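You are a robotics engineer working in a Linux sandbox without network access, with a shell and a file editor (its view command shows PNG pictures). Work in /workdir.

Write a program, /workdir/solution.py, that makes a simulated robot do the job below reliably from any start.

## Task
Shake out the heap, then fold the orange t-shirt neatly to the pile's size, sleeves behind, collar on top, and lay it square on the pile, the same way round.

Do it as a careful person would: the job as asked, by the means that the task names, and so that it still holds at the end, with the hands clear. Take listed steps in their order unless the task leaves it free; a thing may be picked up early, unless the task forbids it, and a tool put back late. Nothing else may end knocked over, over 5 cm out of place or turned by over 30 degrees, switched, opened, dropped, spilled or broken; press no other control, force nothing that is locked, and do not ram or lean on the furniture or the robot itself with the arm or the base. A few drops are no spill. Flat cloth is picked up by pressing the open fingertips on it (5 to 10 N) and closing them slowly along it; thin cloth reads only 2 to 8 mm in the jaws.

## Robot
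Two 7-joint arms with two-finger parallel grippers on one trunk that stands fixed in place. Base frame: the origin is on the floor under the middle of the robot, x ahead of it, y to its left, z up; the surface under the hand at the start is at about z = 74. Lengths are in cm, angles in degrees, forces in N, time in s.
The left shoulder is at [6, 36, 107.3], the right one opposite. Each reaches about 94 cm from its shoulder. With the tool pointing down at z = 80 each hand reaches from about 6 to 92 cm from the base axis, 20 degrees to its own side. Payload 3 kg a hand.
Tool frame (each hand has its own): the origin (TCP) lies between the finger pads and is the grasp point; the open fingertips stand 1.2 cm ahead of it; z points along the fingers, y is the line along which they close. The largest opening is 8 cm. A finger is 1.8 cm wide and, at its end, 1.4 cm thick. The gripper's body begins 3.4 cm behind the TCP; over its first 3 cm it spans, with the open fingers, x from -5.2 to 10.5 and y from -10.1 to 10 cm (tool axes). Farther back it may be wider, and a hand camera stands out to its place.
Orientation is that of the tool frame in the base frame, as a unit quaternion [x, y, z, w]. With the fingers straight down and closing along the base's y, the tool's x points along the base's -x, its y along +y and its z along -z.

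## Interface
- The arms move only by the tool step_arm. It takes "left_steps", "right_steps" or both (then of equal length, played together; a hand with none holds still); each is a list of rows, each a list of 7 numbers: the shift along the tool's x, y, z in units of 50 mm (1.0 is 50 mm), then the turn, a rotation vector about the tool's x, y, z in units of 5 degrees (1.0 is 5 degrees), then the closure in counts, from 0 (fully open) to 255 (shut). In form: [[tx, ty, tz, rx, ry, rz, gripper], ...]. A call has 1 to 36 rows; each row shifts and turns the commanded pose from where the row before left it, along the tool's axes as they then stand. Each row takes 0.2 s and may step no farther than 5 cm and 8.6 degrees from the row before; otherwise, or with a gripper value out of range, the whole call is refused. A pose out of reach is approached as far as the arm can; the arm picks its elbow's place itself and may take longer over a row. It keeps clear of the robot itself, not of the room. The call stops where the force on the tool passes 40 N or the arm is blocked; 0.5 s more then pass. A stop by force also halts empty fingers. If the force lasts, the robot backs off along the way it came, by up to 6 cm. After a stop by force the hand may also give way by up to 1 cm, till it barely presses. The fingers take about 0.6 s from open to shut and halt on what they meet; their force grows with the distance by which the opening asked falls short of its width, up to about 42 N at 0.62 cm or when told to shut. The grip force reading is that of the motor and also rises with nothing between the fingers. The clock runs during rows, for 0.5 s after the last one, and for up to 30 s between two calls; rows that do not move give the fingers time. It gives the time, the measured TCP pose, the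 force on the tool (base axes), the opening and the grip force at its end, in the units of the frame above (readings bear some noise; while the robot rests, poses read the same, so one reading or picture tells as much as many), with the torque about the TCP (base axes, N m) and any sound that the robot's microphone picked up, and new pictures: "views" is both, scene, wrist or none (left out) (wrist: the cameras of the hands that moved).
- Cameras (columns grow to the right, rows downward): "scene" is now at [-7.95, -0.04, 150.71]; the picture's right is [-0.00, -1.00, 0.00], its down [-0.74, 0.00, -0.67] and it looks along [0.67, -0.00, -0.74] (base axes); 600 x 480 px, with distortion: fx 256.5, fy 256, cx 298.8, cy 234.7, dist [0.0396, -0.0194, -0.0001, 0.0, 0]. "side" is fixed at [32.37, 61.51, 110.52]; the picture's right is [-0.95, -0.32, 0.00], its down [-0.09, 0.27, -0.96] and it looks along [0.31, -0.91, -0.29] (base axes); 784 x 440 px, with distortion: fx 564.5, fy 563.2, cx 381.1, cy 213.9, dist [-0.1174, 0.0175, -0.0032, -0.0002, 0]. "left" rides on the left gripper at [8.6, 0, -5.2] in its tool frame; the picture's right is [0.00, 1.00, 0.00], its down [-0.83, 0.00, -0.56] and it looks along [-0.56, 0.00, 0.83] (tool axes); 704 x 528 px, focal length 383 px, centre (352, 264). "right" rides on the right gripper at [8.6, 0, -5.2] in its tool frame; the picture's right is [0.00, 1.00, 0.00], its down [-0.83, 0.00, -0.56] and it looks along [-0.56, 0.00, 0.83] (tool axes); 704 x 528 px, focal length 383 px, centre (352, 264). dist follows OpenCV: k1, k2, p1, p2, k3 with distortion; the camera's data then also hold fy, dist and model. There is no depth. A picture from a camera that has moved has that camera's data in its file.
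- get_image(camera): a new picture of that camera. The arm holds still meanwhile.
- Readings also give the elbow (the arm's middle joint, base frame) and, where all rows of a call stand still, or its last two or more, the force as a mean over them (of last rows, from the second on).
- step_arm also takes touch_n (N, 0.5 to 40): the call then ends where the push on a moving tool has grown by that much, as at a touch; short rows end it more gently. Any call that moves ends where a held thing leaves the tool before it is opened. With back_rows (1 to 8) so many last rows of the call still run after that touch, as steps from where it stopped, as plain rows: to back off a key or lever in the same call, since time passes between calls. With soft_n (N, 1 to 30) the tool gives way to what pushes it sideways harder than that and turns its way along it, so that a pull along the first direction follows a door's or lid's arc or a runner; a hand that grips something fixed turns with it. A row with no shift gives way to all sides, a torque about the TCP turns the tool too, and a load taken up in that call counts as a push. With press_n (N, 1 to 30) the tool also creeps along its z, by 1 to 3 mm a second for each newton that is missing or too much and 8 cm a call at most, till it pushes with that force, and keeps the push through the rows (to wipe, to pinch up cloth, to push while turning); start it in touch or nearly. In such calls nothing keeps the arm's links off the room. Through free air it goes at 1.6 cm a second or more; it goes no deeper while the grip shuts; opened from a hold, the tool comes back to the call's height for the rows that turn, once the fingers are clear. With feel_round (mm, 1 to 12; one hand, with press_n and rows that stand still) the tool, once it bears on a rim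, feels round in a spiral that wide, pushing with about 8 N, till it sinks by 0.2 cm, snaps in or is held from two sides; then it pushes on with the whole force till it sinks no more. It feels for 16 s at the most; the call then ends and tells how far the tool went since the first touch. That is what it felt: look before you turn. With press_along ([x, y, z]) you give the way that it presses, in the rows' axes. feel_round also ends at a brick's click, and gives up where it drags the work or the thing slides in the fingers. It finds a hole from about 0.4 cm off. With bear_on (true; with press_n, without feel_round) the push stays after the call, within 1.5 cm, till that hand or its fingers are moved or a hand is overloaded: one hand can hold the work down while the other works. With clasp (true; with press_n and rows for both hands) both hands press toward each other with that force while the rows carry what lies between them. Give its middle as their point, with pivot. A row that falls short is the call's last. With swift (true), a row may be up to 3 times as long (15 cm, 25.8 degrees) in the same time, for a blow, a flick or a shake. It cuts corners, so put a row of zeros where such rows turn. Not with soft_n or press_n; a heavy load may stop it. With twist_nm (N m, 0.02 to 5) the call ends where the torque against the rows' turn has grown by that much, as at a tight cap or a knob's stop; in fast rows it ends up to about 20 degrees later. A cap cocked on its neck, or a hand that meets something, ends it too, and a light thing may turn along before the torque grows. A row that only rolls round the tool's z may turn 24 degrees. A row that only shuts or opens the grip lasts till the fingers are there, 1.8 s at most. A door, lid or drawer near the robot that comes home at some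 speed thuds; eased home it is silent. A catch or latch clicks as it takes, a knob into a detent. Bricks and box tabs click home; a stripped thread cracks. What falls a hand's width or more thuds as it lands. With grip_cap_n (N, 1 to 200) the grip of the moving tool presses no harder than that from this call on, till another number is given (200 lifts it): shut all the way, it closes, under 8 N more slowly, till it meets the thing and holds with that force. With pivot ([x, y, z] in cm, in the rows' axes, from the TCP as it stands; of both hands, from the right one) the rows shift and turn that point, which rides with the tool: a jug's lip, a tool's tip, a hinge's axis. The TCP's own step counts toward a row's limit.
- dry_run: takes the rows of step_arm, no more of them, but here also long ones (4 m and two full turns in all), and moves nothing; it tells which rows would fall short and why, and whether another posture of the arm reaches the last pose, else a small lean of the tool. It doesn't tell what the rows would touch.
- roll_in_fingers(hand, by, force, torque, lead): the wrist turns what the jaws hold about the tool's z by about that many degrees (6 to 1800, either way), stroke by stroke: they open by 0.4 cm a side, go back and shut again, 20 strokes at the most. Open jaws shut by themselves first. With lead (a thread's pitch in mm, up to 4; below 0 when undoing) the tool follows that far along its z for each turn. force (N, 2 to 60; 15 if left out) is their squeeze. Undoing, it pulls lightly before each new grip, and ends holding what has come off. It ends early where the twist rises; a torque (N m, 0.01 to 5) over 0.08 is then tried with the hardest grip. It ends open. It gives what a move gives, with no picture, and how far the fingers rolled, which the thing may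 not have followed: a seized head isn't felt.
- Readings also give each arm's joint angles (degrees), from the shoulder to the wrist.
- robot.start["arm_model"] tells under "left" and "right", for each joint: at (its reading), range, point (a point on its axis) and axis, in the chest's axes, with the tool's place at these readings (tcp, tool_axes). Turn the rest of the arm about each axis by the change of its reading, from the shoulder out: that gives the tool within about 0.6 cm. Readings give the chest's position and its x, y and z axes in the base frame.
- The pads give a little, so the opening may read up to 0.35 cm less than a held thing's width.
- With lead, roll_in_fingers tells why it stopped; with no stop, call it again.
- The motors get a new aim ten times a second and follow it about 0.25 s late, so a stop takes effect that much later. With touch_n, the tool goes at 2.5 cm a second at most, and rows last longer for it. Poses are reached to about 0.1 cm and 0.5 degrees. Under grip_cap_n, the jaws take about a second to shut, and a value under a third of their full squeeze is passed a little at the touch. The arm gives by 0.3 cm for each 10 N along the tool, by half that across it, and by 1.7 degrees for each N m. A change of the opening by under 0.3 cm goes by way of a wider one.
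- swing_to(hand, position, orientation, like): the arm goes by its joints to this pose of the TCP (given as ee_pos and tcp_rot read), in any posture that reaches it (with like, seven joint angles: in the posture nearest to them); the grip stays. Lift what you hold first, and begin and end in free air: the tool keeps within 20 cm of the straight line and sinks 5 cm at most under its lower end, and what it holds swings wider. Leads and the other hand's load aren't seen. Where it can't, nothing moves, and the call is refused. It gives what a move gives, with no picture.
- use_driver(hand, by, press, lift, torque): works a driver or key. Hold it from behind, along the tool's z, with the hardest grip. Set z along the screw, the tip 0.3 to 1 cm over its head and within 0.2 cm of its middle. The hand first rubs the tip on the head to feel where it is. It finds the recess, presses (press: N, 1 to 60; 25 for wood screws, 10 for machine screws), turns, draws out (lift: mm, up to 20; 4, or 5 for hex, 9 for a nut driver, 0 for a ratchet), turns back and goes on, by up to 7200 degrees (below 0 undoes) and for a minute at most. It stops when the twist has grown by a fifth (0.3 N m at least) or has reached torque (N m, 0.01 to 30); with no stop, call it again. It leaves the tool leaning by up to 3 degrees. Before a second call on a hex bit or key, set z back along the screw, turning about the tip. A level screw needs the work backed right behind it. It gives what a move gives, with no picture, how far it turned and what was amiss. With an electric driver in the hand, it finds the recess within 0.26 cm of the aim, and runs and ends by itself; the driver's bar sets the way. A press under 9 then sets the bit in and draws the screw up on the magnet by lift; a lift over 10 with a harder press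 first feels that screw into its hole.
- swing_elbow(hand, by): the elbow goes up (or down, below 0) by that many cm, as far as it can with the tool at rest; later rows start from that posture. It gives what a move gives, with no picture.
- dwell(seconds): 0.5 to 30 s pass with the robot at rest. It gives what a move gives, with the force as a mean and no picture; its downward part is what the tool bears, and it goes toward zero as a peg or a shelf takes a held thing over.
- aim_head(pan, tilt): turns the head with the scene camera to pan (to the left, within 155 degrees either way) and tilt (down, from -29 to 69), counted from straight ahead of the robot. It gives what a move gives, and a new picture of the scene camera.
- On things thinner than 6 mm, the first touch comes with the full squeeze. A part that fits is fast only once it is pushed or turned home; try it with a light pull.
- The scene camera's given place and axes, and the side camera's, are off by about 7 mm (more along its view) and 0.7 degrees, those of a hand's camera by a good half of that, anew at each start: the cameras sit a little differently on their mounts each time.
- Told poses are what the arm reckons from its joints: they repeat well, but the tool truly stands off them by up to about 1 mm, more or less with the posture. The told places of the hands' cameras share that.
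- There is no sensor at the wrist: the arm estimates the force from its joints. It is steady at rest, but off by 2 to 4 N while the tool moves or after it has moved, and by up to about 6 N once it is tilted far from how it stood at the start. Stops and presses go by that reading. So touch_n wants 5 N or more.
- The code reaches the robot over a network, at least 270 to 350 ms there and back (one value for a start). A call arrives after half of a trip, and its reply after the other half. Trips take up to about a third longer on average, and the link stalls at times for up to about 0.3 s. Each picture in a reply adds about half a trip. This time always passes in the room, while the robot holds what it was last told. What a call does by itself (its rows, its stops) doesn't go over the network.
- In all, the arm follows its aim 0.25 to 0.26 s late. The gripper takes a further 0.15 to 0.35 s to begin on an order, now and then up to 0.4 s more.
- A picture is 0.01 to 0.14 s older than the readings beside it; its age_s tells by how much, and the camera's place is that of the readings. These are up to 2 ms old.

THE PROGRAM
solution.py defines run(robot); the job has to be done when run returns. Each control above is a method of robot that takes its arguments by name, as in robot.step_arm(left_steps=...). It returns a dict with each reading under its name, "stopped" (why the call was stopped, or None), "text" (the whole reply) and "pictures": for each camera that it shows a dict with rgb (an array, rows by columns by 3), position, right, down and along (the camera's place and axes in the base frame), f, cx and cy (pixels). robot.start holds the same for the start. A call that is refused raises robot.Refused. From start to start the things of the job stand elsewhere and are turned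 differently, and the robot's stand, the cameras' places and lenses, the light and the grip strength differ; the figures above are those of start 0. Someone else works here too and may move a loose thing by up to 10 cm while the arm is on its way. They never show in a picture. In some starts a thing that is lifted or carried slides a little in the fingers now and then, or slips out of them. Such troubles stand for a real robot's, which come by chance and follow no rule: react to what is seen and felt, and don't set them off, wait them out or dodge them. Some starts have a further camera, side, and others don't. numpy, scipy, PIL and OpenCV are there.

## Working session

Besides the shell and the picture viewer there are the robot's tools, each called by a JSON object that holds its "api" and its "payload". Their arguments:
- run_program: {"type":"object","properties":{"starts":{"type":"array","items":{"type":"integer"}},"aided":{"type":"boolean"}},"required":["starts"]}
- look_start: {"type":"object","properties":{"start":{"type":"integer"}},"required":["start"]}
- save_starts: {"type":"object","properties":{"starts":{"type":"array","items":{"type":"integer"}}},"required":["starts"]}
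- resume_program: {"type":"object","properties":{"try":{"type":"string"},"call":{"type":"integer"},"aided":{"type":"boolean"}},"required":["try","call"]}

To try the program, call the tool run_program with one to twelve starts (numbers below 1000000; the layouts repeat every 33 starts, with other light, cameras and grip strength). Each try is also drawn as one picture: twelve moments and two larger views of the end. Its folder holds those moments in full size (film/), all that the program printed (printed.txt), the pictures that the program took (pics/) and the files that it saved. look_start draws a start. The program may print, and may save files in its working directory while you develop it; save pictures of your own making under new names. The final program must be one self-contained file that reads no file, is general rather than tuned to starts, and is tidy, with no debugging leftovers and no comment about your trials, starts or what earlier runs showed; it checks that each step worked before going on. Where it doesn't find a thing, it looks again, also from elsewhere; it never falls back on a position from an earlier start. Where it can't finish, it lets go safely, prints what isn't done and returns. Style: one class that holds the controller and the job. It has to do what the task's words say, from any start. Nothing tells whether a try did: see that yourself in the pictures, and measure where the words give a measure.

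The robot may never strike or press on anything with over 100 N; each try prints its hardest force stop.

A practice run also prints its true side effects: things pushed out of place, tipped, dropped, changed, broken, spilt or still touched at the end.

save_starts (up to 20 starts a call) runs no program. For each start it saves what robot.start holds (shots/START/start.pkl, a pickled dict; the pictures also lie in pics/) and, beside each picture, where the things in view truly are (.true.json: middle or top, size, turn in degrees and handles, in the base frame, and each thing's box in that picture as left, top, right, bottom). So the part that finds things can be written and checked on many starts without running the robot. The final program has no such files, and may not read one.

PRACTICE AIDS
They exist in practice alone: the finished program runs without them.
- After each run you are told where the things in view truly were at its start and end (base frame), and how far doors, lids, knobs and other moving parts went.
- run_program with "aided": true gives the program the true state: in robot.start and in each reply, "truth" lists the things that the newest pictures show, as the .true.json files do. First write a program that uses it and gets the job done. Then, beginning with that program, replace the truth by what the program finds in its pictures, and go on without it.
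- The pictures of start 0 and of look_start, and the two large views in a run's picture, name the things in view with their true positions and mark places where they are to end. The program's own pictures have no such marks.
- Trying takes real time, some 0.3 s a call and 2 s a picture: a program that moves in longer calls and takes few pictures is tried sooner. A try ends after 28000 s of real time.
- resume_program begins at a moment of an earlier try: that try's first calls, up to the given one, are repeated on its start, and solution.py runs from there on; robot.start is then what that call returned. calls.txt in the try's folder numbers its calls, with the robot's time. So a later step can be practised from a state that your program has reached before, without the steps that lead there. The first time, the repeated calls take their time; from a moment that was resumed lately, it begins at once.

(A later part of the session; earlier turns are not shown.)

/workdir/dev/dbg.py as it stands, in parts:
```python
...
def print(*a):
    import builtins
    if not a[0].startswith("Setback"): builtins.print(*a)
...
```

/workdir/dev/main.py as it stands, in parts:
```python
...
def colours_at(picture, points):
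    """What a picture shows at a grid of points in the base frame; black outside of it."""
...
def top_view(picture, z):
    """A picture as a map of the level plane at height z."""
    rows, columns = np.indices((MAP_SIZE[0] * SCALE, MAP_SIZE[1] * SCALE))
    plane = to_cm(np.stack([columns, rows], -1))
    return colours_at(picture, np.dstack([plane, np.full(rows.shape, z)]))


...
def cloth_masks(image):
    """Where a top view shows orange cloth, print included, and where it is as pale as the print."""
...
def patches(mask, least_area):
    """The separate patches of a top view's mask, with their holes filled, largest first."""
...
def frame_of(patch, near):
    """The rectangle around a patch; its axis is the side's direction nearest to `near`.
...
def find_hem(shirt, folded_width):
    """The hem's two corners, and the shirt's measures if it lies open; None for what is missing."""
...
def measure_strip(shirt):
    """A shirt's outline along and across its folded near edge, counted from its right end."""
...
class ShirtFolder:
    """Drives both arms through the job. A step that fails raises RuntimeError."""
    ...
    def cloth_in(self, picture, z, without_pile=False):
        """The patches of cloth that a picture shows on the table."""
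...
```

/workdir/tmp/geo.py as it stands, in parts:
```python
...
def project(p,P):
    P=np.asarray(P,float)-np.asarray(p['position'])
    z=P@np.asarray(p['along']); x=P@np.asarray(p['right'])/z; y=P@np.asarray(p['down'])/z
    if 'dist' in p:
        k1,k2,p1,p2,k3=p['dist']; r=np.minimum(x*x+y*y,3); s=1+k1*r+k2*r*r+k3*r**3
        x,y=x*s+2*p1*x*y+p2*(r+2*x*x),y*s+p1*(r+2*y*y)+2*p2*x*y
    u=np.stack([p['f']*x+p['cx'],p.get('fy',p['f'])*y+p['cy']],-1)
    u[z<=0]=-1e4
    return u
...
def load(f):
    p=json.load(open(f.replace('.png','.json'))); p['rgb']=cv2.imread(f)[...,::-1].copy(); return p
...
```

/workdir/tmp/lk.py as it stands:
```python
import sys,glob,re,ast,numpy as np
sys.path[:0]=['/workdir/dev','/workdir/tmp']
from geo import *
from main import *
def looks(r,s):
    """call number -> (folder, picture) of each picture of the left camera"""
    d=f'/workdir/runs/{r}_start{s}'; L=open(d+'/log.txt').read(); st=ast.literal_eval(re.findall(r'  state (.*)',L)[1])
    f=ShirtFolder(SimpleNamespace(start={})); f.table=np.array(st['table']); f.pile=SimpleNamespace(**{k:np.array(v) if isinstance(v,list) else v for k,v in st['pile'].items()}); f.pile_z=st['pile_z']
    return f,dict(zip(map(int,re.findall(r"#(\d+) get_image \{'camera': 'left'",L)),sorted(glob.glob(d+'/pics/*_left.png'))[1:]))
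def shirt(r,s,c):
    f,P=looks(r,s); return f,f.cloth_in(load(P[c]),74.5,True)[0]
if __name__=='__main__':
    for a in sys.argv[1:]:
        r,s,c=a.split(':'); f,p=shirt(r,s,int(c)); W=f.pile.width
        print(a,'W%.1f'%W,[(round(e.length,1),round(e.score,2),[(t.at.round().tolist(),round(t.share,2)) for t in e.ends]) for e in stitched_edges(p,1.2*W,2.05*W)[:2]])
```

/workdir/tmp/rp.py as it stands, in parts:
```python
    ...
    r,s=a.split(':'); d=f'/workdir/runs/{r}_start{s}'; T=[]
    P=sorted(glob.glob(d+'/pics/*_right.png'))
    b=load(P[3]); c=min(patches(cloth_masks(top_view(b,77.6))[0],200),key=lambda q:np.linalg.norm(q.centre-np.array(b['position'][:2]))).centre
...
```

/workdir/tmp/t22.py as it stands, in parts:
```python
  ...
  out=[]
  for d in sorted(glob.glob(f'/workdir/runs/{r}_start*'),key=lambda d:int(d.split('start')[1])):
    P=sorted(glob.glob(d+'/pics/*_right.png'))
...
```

View /workdir/tmp/m208.png

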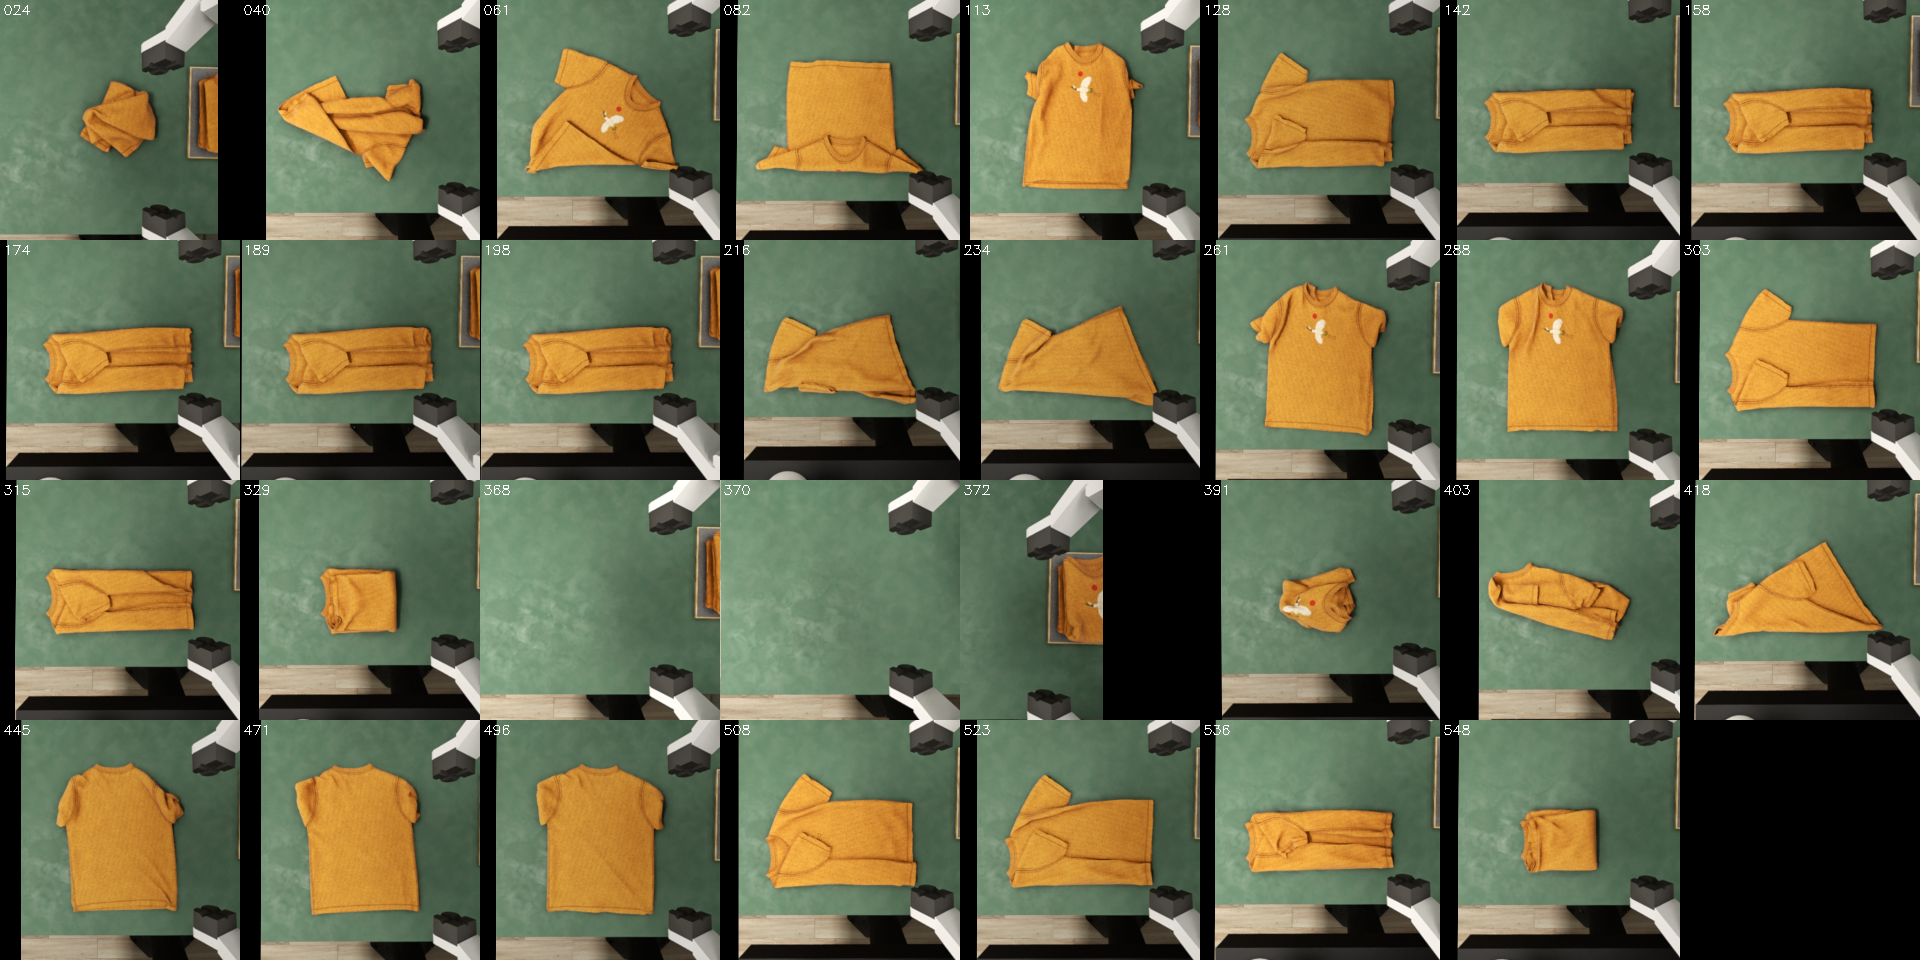

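View /workdir/tmp/m.png

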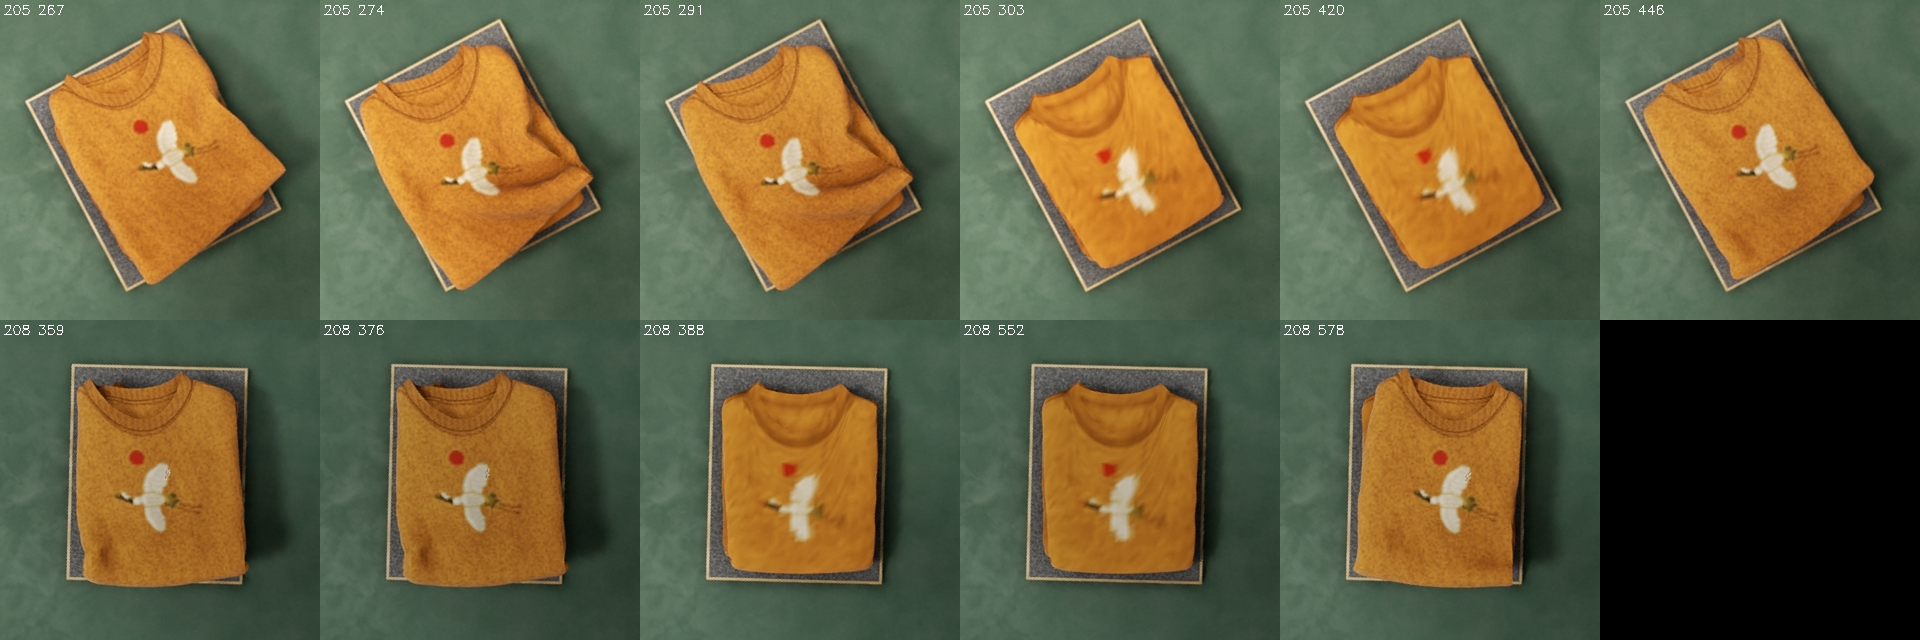

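```bash
cd /workdir/tmp; nproc; cat geo.py | head -20; cat > t40.py <<'E'
from lk import *
import pickle
from multiprocessing import Pool
def one(d):
    cv2.setNumThreads(1)
    R=sorted(glob.glob(d+'/pics/*_right.png'))
    if len(R)<4: return []
    try:
        b=load(R[3]); q=min(patches(cloth_masks(top_view(b,77.6))[0],200),key=lambda q:np.linalg.norm(q.centre-np.array(b['position'][:2])))
    except Exception: return []
    B=max((frame_of(q,n) for n in (0,90,180,270)),key=lambda F:(F.length>=F.width,F.notch))
    if not 17<B.width<21: return []
    f=ShirtFolder(SimpleNamespace(start={})); f.table=np.array([[25,-80],[105,80.]]); f.pile=B; f.pile_z=79.1
    out=[]
    for p in sorted(glob.glob(d+'/pics/*_left.png'))[3:]:
        S=[s for s in f.cloth_in(load(p),74.5,True) if s.area>200]
        if not S: continue
        s=S[0]; hem,flat=find_hem(s,B.width)
        try: st=measure_strip(s)
        except Exception: st=None
        out.append(dict(p=p,W=B.width,L=B.length,hem=hem,flat=flat,strip=st,area=s.area,centre=s.centre))
    return out
if __name__=='__main__':
    D=[d for r in ('028','029','030','031','032','033','035','038','039','041','042') for d in sorted(glob.glob(f'/workdir/runs/{r}_start*'))]
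    with Pool() as P: A=P.map(one,D,1)
    pickle.dump([a for a in A if a],open('looks.pkl','wb')); print(len(D),sum(map(len,A)))
E
time OMP_NUM_THREADS=1 python3 t40.py
```

```text
2
import numpy as np,cv2,json,pickle
def project(p,P):
    P=np.asarray(P,float)-np.asarray(p['position'])
    z=P@np.asarray(p['along']); x=P@np.asarray(p['right'])/z; y=P@np.asarray(p['down'])/z
    if 'dist' in p:
        k1,k2,p1,p2,k3=p['dist']; r=np.minimum(x*x+y*y,3); s=1+k1*r+k2*r*r+k3*r**3
        x,y=x*s+2*p1*x*y+p2*(r+2*x*x),y*s+p1*(r+2*y*y)+2*p2*x*y
    u=np.stack([p['f']*x+p['cx'],p.get('fy',p['f'])*y+p['cy']],-1)
    u[z<=0]=-1e4
    return u
def top(p,z=74,x=(20,110),y=(-80,80),s=6):
    X,Y=np.meshgrid(x[1]-np.arange(int((x[1]-x[0])*s))/s,y[1]-np.arange(int((y[1]-y[0])*s))/s,indexing='ij')
    u=project(p,np.stack([X,Y,0*X+z],-1)).astype(np.float32)
    return cv2.remap(p['rgb'],u[...,0],u[...,1],cv2.INTER_CUBIC)
def load(f):
    p=json.load(open(f.replace('.png','.json'))); p['rgb']=cv2.imread(f)[...,::-1].copy(); return p
def save(f,im): cv2.imwrite(f,im[...,::-1] if im.ndim==3 else im)
def look_pic(r,s,c):
    import glob
    vs=[int(f.split('/')[-1][1:4]) for f in sorted(glob.glob(f'/workdir/runs/{r}_start{s}/v*l.jpg'))]
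117 1270
real	1m27.438s
user	2m40.934s
sys	0m9.646s
```

```bash
cd /workdir/tmp; cat > t41.py <<'E'
from lk import *
import pickle
A=pickle.load(open('looks.pkl','rb')); R=[]
for run in A:
    for i,l in enumerate(run):
        f=l['flat']
        if not f: continue
        up=f.along>0.5*f.length
        sl=(f.across[up].max()-f.hem_width/2,-f.across[up].min()-f.hem_width/2)
        R.append((min(sl),max(sl),f.flaw,f.axes[0,0],l['p']))
R.sort()
print(len(R))
T=[]
for r in R[:56]:
    print('%.1f %.1f flaw %.1f ax %.2f'%r[:4],r[4][14:])
    p=load(r[4]); z=74.5; S=3.2; n=230
    c=min(patches(cloth_masks(top_view(p,z))[0],500),key=lambda q:np.linalg.norm(q.centre-np.array(p['position'][:2]))).centre
    g=(np.indices((n,n)).transpose(1,2,0)-n/2)/S
    t=colours_at(p,np.dstack([c-g,np.full((n,n),z)])).copy(); cv2.putText(t,r[4][14:].replace('_start',':').replace('/pics/',':')[:-9],(3,14),0,.45,(255,255,255),1); cv2.putText(t,'%.1f %.1f f%.1f'%r[:3],(3,30),0,.45,(255,255,255),1); T.append(t)
cv2.imwrite('m.png',np.vstack([np.hstack(T[i:i+8]) for i in range(0,len(T),8)])[...,::-1])
E
python3 t41.py | head -3
```

```text
240
-5.3 -1.2 flaw 5.4 ax -0.17 038_start125/pics/130_left.png
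-5.1 -0.6 flaw 5.2 ax -0.18 031_start45/pics/348_left.png
```

View /workdir/tmp/m.png

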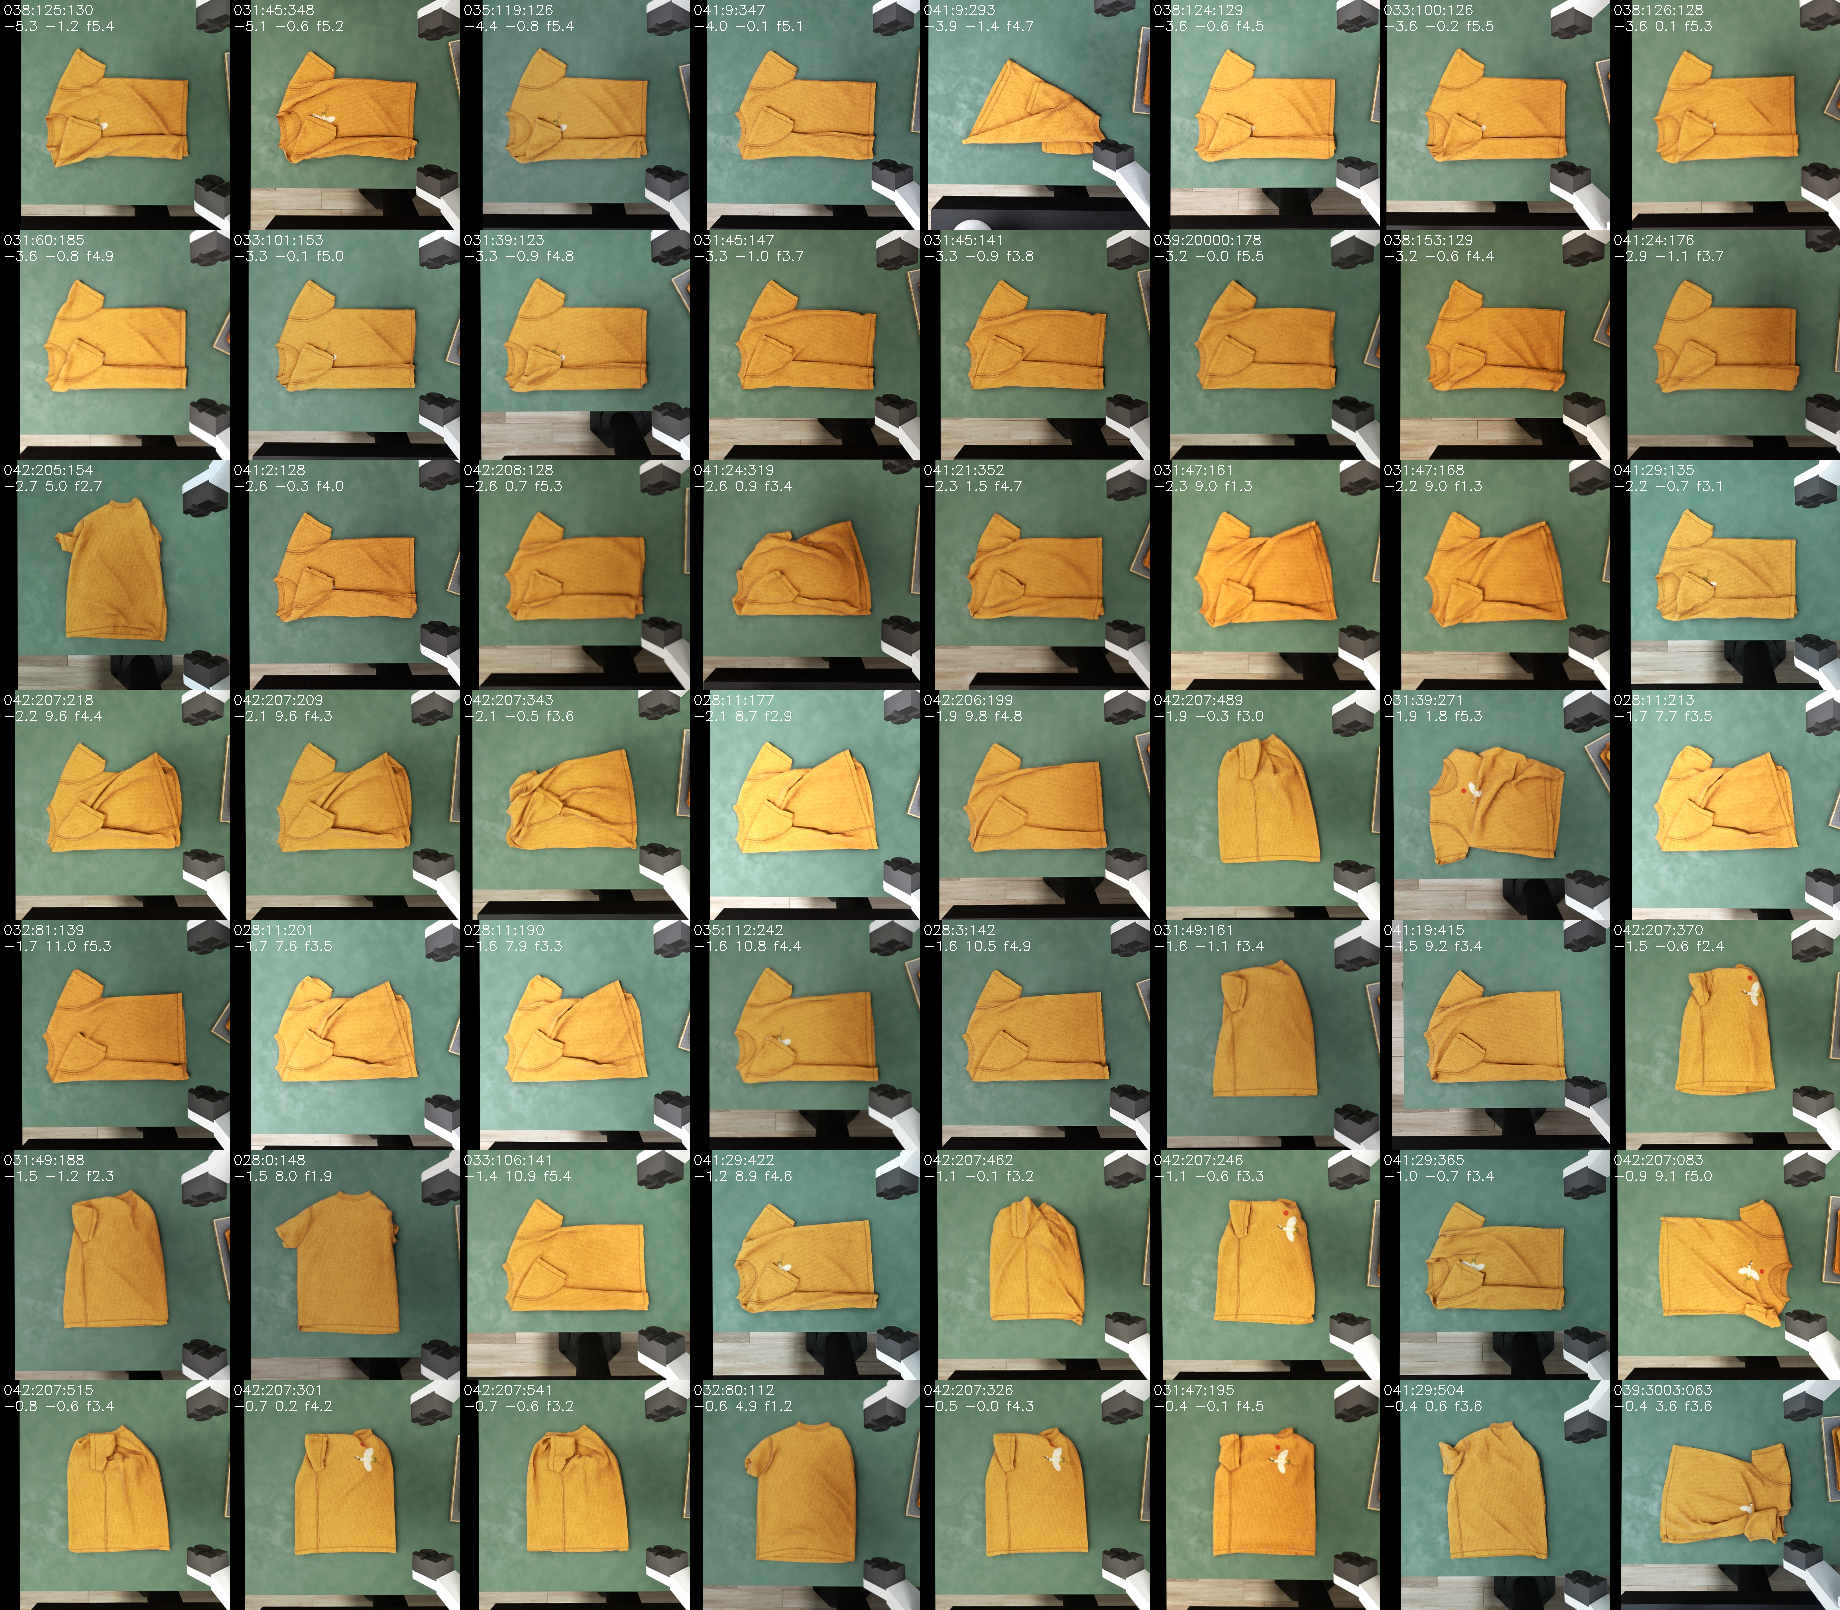

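```bash
cd /workdir/tmp; cat > t42.py <<'E'
from lk import *
import pickle
A=pickle.load(open('looks.pkl','rb')); R=[];H=[]
for run in A:
    for i,l in enumerate(run):
        f=l['flat']; s=l['strip']
        if f and f.axes[0,0]>0.6:
            R.append((np.abs(f.across[f.along>0.6*f.hem_width]).max()-f.hem_width/2,f.flaw,f.axes[0,0],l['p']))
        if s and abs(s.frame.width-l['W'])<2.5 and s.length>40 and s.frame.fill>0.88 and i+1<len(run):
            e=[s.along[np.abs(s.across-a)<1].min() for a in (s.hem_width-2.5,2.5)]
            m=[np.median(s.along[(np.abs(s.across-a)<1.5)&(s.along<10)]) for a in (s.hem_width-2.5,2.5)]
            n=run[i+1]['strip']
            H.append((max(m),*e,*m,n.length,l['p']))
R.sort()
for r in R[:26]: print('%.1f flaw %.1f ax %.2f'%r[:3],r[3][14:])
H.sort(reverse=True); print(len(H),np.median([h[1:5] for h in H],0))
for h in H[:24]: print('%.1f | min %.1f %.1f med %.1f %.1f next len %.1f'%h[:6],h[6][14:])
E
python3 t42.py; grep -n get_image ../runs/042_start207/calls.txt | sed -n 14,22p
```

```text
-1.0 flaw 2.3 ax 1.00 031_start49/pics/188_left.png
-0.8 flaw 3.4 ax 1.00 031_start49/pics/161_left.png
-0.6 flaw 3.3 ax 1.00 042_start207/pics/246_left.png
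-0.5 flaw 3.4 ax 0.99 042_start207/pics/515_left.png
-0.5 flaw 3.2 ax 1.00 042_start207/pics/541_left.png
-0.4 flaw 2.4 ax 1.00 042_start207/pics/370_left.png
-0.2 flaw 3.0 ax 1.00 042_start207/pics/489_left.png
-0.1 flaw 4.5 ax 1.00 031_start47/pics/195_left.png
-0.1 flaw 4.3 ax 1.00 042_start207/pics/273_left.png
-0.1 flaw 3.2 ax 1.00 042_start207/pics/462_left.png
-0.0 flaw 4.3 ax 1.00 042_start207/pics/326_left.png
0.2 flaw 4.2 ax 1.00 042_start207/pics/301_left.png
0.7 flaw 0.6 ax 1.00 041_start29/pics/115_left.png
0.7 flaw 3.6 ax 0.99 041_start29/pics/504_left.png
1.3 flaw 1.5 ax 1.00 031_start45/pics/238_left.png
1.7 flaw 4.3 ax 1.00 035_start112/pics/082_left.png
1.9 flaw 2.1 ax 1.00 041_start2/pics/113_left.png
2.1 flaw 1.5 ax 1.00 035_start115/pics/112_left.png
2.2 flaw 2.2 ax 1.00 042_start205/pics/350_left.png
2.2 flaw 1.7 ax 1.00 032_start82/pics/148_left.png
2.2 flaw 0.9 ax 1.00 041_start15/pics/386_left.png
2.2 flaw 2.5 ax 1.00 031_start49/pics/368_left.png
2.3 flaw 0.7 ax 1.00 038_start127/pics/111_left.png
2.3 flaw 2.0 ax 1.00 038_start130/pics/172_left.png
2.4 flaw 2.2 ax 1.00 041_start6/pics/282_left.png
2.5 flaw 4.3 ax 1.00 031_start60/pics/145_left.png
130 [-0.24946846 -0.11792306 -0.11714725 -0.02253451]
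0.8 | min -0.9 0.6 med -0.7 0.8 next len 21.6 033_start109/pics/166_left.png
0.8 | min -1.0 0.8 med -0.8 0.8 next len 23.0 038_start130/pics/200_left.png
0.7 | min -0.4 0.5 med -0.4 0.7 next len 23.3 035_start118/pics/154_left.png
0.7 | min -0.5 0.6 med -0.5 0.7 next len 44.3 031_start49/pics/304_left.png
0.7 | min -0.0 -0.0 med 0.1 0.7 next len 43.4 042_start208/pics/189_left.png
0.6 | min -0.6 0.5 med -0.5 0.6 next len 44.1 031_start49/pics/311_left.png
0.6 | min -0.2 -0.0 med -0.2 0.6 next len 43.4 042_start208/pics/158_left.png
0.6 | min -0.6 0.5 med -0.6 0.6 next len 45.3 028_start24/pics/174_left.png
0.6 | min -0.4 0.6 med -0.4 0.6 next len 23.6 031_start43/pics/167_left.png
0.5 | min -0.7 0.4 med -0.6 0.5 next len 23.1 028_start2/pics/174_left.png
0.5 | min -0.5 0.4 med -0.4 0.5 next len 23.1 038_start127/pics/141_left.png
0.5 | min -0.3 0.1 med -0.1 0.5 next len 23.4 035_start116/pics/134_left.png
0.5 | min -0.0 -0.0 med 0.1 0.5 next len 42.9 042_start208/pics/198_left.png
0.5 | min 0.4 -0.6 med 0.5 -0.5 next len 23.6 042_start205/pics/223_left.png
0.5 | min -0.7 0.4 med -0.5 0.5 next len 21.9 032_start59/pics/121_left.png
0.4 | min -0.3 0.0 med -0.2 0.4 next len 43.3 042_start208/pics/174_left.png
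0.4 | min -0.2 0.4 med -0.2 0.4 next len 23.5 031_start51/pics/167_left.png
0.4 | min 0.2 -1.0 med 0.4 -0.8 next len 22.8 028_start3/pics/155_left.png
0.4 | min -0.4 0.3 med -0.4 0.4 next len 23.0 033_start102/pics/121_left.png
0.4 | min -0.7 0.3 med -0.4 0.4 next len 22.7 041_start4/pics/337_left.png
0.4 | min -1.0 0.1 med -0.8 0.4 next len 43.4 042_start208/pics/142_left.png
0.4 | min 0.2 -0.5 med 0.4 -0.4 next len 22.9 041_start6/pics/336_left.png
0.3 | min -0.1 0.3 med -0.1 0.3 next len 24.0 031_start53/pics/155_left.png
0.3 | min -0.6 0.2 med -0.5 0.3 next len 22.7 033_start108/pics/122_left.png
130:130 376.1 s get_image
155:155 455.9 s get_image
168:168 497.9 s get_image
176:176 515.1 s get_image
201:201 599.9 s get_image
226:226 683.6 s get_image
251:251 766.1 s get_image
275:275 837.1 s get_image
291:291 885.5 s get_image
```

```bash
cd /workdir/tmp; ls ../runs/042_start208; ls ../runs/042_start208/pics | sed -n 1,60p | tr '\n' ' '; sed -n 122,168p ../runs/042_start208/calls.txt | tr '\n' ';'; cat > t43.py <<'E'
from lk import *
import pickle
A={l['p'][14:]:l for r in pickle.load(open('looks.pkl','rb')) for l in r}; T=[]
for k in ['042_start208/pics/%d_left.png'%i for i in (142,158,174,189)]+['031_start49/pics/304_left.png','031_start49/pics/311_left.png','028_start24/pics/174_left.png','033_start109/pics/166_left.png']:
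    l=A[k]; s=l['strip']; p=load(l['p']); n=460; S=16
    c=s.origin+(4,9)@s.axes
    g=(np.indices((n,n)).transpose(1,2,0)-n/2)/S
    t=colours_at(p,np.dstack([c-g,np.full((n,n),74.5)])).copy()
    for q in (s.origin+(1.2,s.hem_width-2.5)@s.axes,s.origin+(1.2,2.5)@s.axes):
        u=((c-q)*S+n/2)[::-1].astype(int); cv2.circle(t,tuple(u.tolist()),4,(0,0,255),-1); print(k,q.round(1))
    cv2.putText(t,k,(3,14),0,.45,(255,255,255),1); T.append(t)
cv2.imwrite('m.png',np.vstack([np.hstack(T[i:i+4]) for i in range(0,len(T),4)])[...,::-1])
E
python3 t43.py
```

```text
calls.txt
film
film.png
pics
printed.txt
solution.py
000_left.json 000_left.png 000_right.json 000_right.png 000_scene.json 000_scene.png 000_side.json 000_side.png 001_scene.json 001_scene.png 005_right.json 005_right.png 007_right.json 007_right.png 015_right.json 015_right.png 019_left.json 019_left.png 022_left.json 022_left.png 024_left.json 024_left.png 040_left.json 040_left.png 061_left.json 061_left.png 082_left.json 082_left.png 113_left.json 113_left.png 128_left.json 128_left.png 142_left.json 142_left.png 158_left.json 158_left.png 174_left.json 174_left.png 189_left.json 189_left.png 198_left.json 198_left.png 216_left.json 216_left.png 234_left.json 234_left.png 261_left.json 261_left.png 288_left.json 288_left.png 303_left.json 303_left.png 315_left.json 315_left.png 329_left.json 329_left.png 333_right.json 333_right.png 359_right.json 359_right.png 122 351.5 s step_arm;123 354.8 s swing_to;124 355.1 s get_image;125 359.2 s step_arm;126 360.9 s step_arm;127 363.5 s step_arm;128 370.6 s step_arm;129 372.3 s step_arm;130 374.6 s step_arm;131 375.6 s step_arm;132 379.2 s step_arm;133 381.0 s step_arm;134 384.9 s step_arm;135 389.1 s swing_to;136 390.9 s step_arm;137 394.1 s swing_to;138 394.4 s get_image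;139 398.5 s step_arm;140 400.2 s step_arm;141 402.9 s step_arm;142 410.1 s step_arm;143 411.7 s step_arm;144 414.3 s step_arm;145 415.3 s step_arm;146 418.9 s step_arm;147 419.9 s step_arm;148 424.0 s step_arm;149 428.2 s swing_to;150 429.8 s step_arm;151 432.9 s swing_to;152 433.2 s get_image;153 434.5 s step_arm;154 438.1 s step_arm;155 439.2 s step_arm;156 443.9 s step_arm;157 445.6 s swing_to;158 447.2 s step_arm;159 449.0 s swing_to;160 449.4 s get_image;161 453.7 s step_arm;162 455.5 s step_arm;163 458.3 s step_arm;164 465.8 s step_arm;165 467.4 s step_arm;166 469.4 s step_arm;167 473.0 s step_arm;168 475.9 s step_arm;042_start208/pics/142_left.png [54.6 -1.4]
042_start208/pics/142_left.png [41.7 -1.8]
042_start208/pics/158_left.png [54.7 -2.8]
042_start208/pics/158_left.png [41.8 -3.3]
042_start208/pics/174_left.png [55.  -4.2]
042_start208/pics/174_left.png [42.  -4.8]
042_start208/pics/189_left.png [55.2 -5.7]
042_start208/pics/189_left.png [42.  -6.4]
031_start49/pics/304_left.png [56.  -5.8]
031_start49/pics/304_left.png [41.5 -6.2]
031_start49/pics/311_left.png [56.  -5.8]
031_start49/pics/311_left.png [41.5 -6.2]
028_start24/pics/174_left.png [57.  -2.7]
028_start24/pics/174_left.png [43.1 -3.4]
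033_start109/pics/166_left.png [57.2 -2.4]
033_start109/pics/166_left.png [42.6 -2.5]
```

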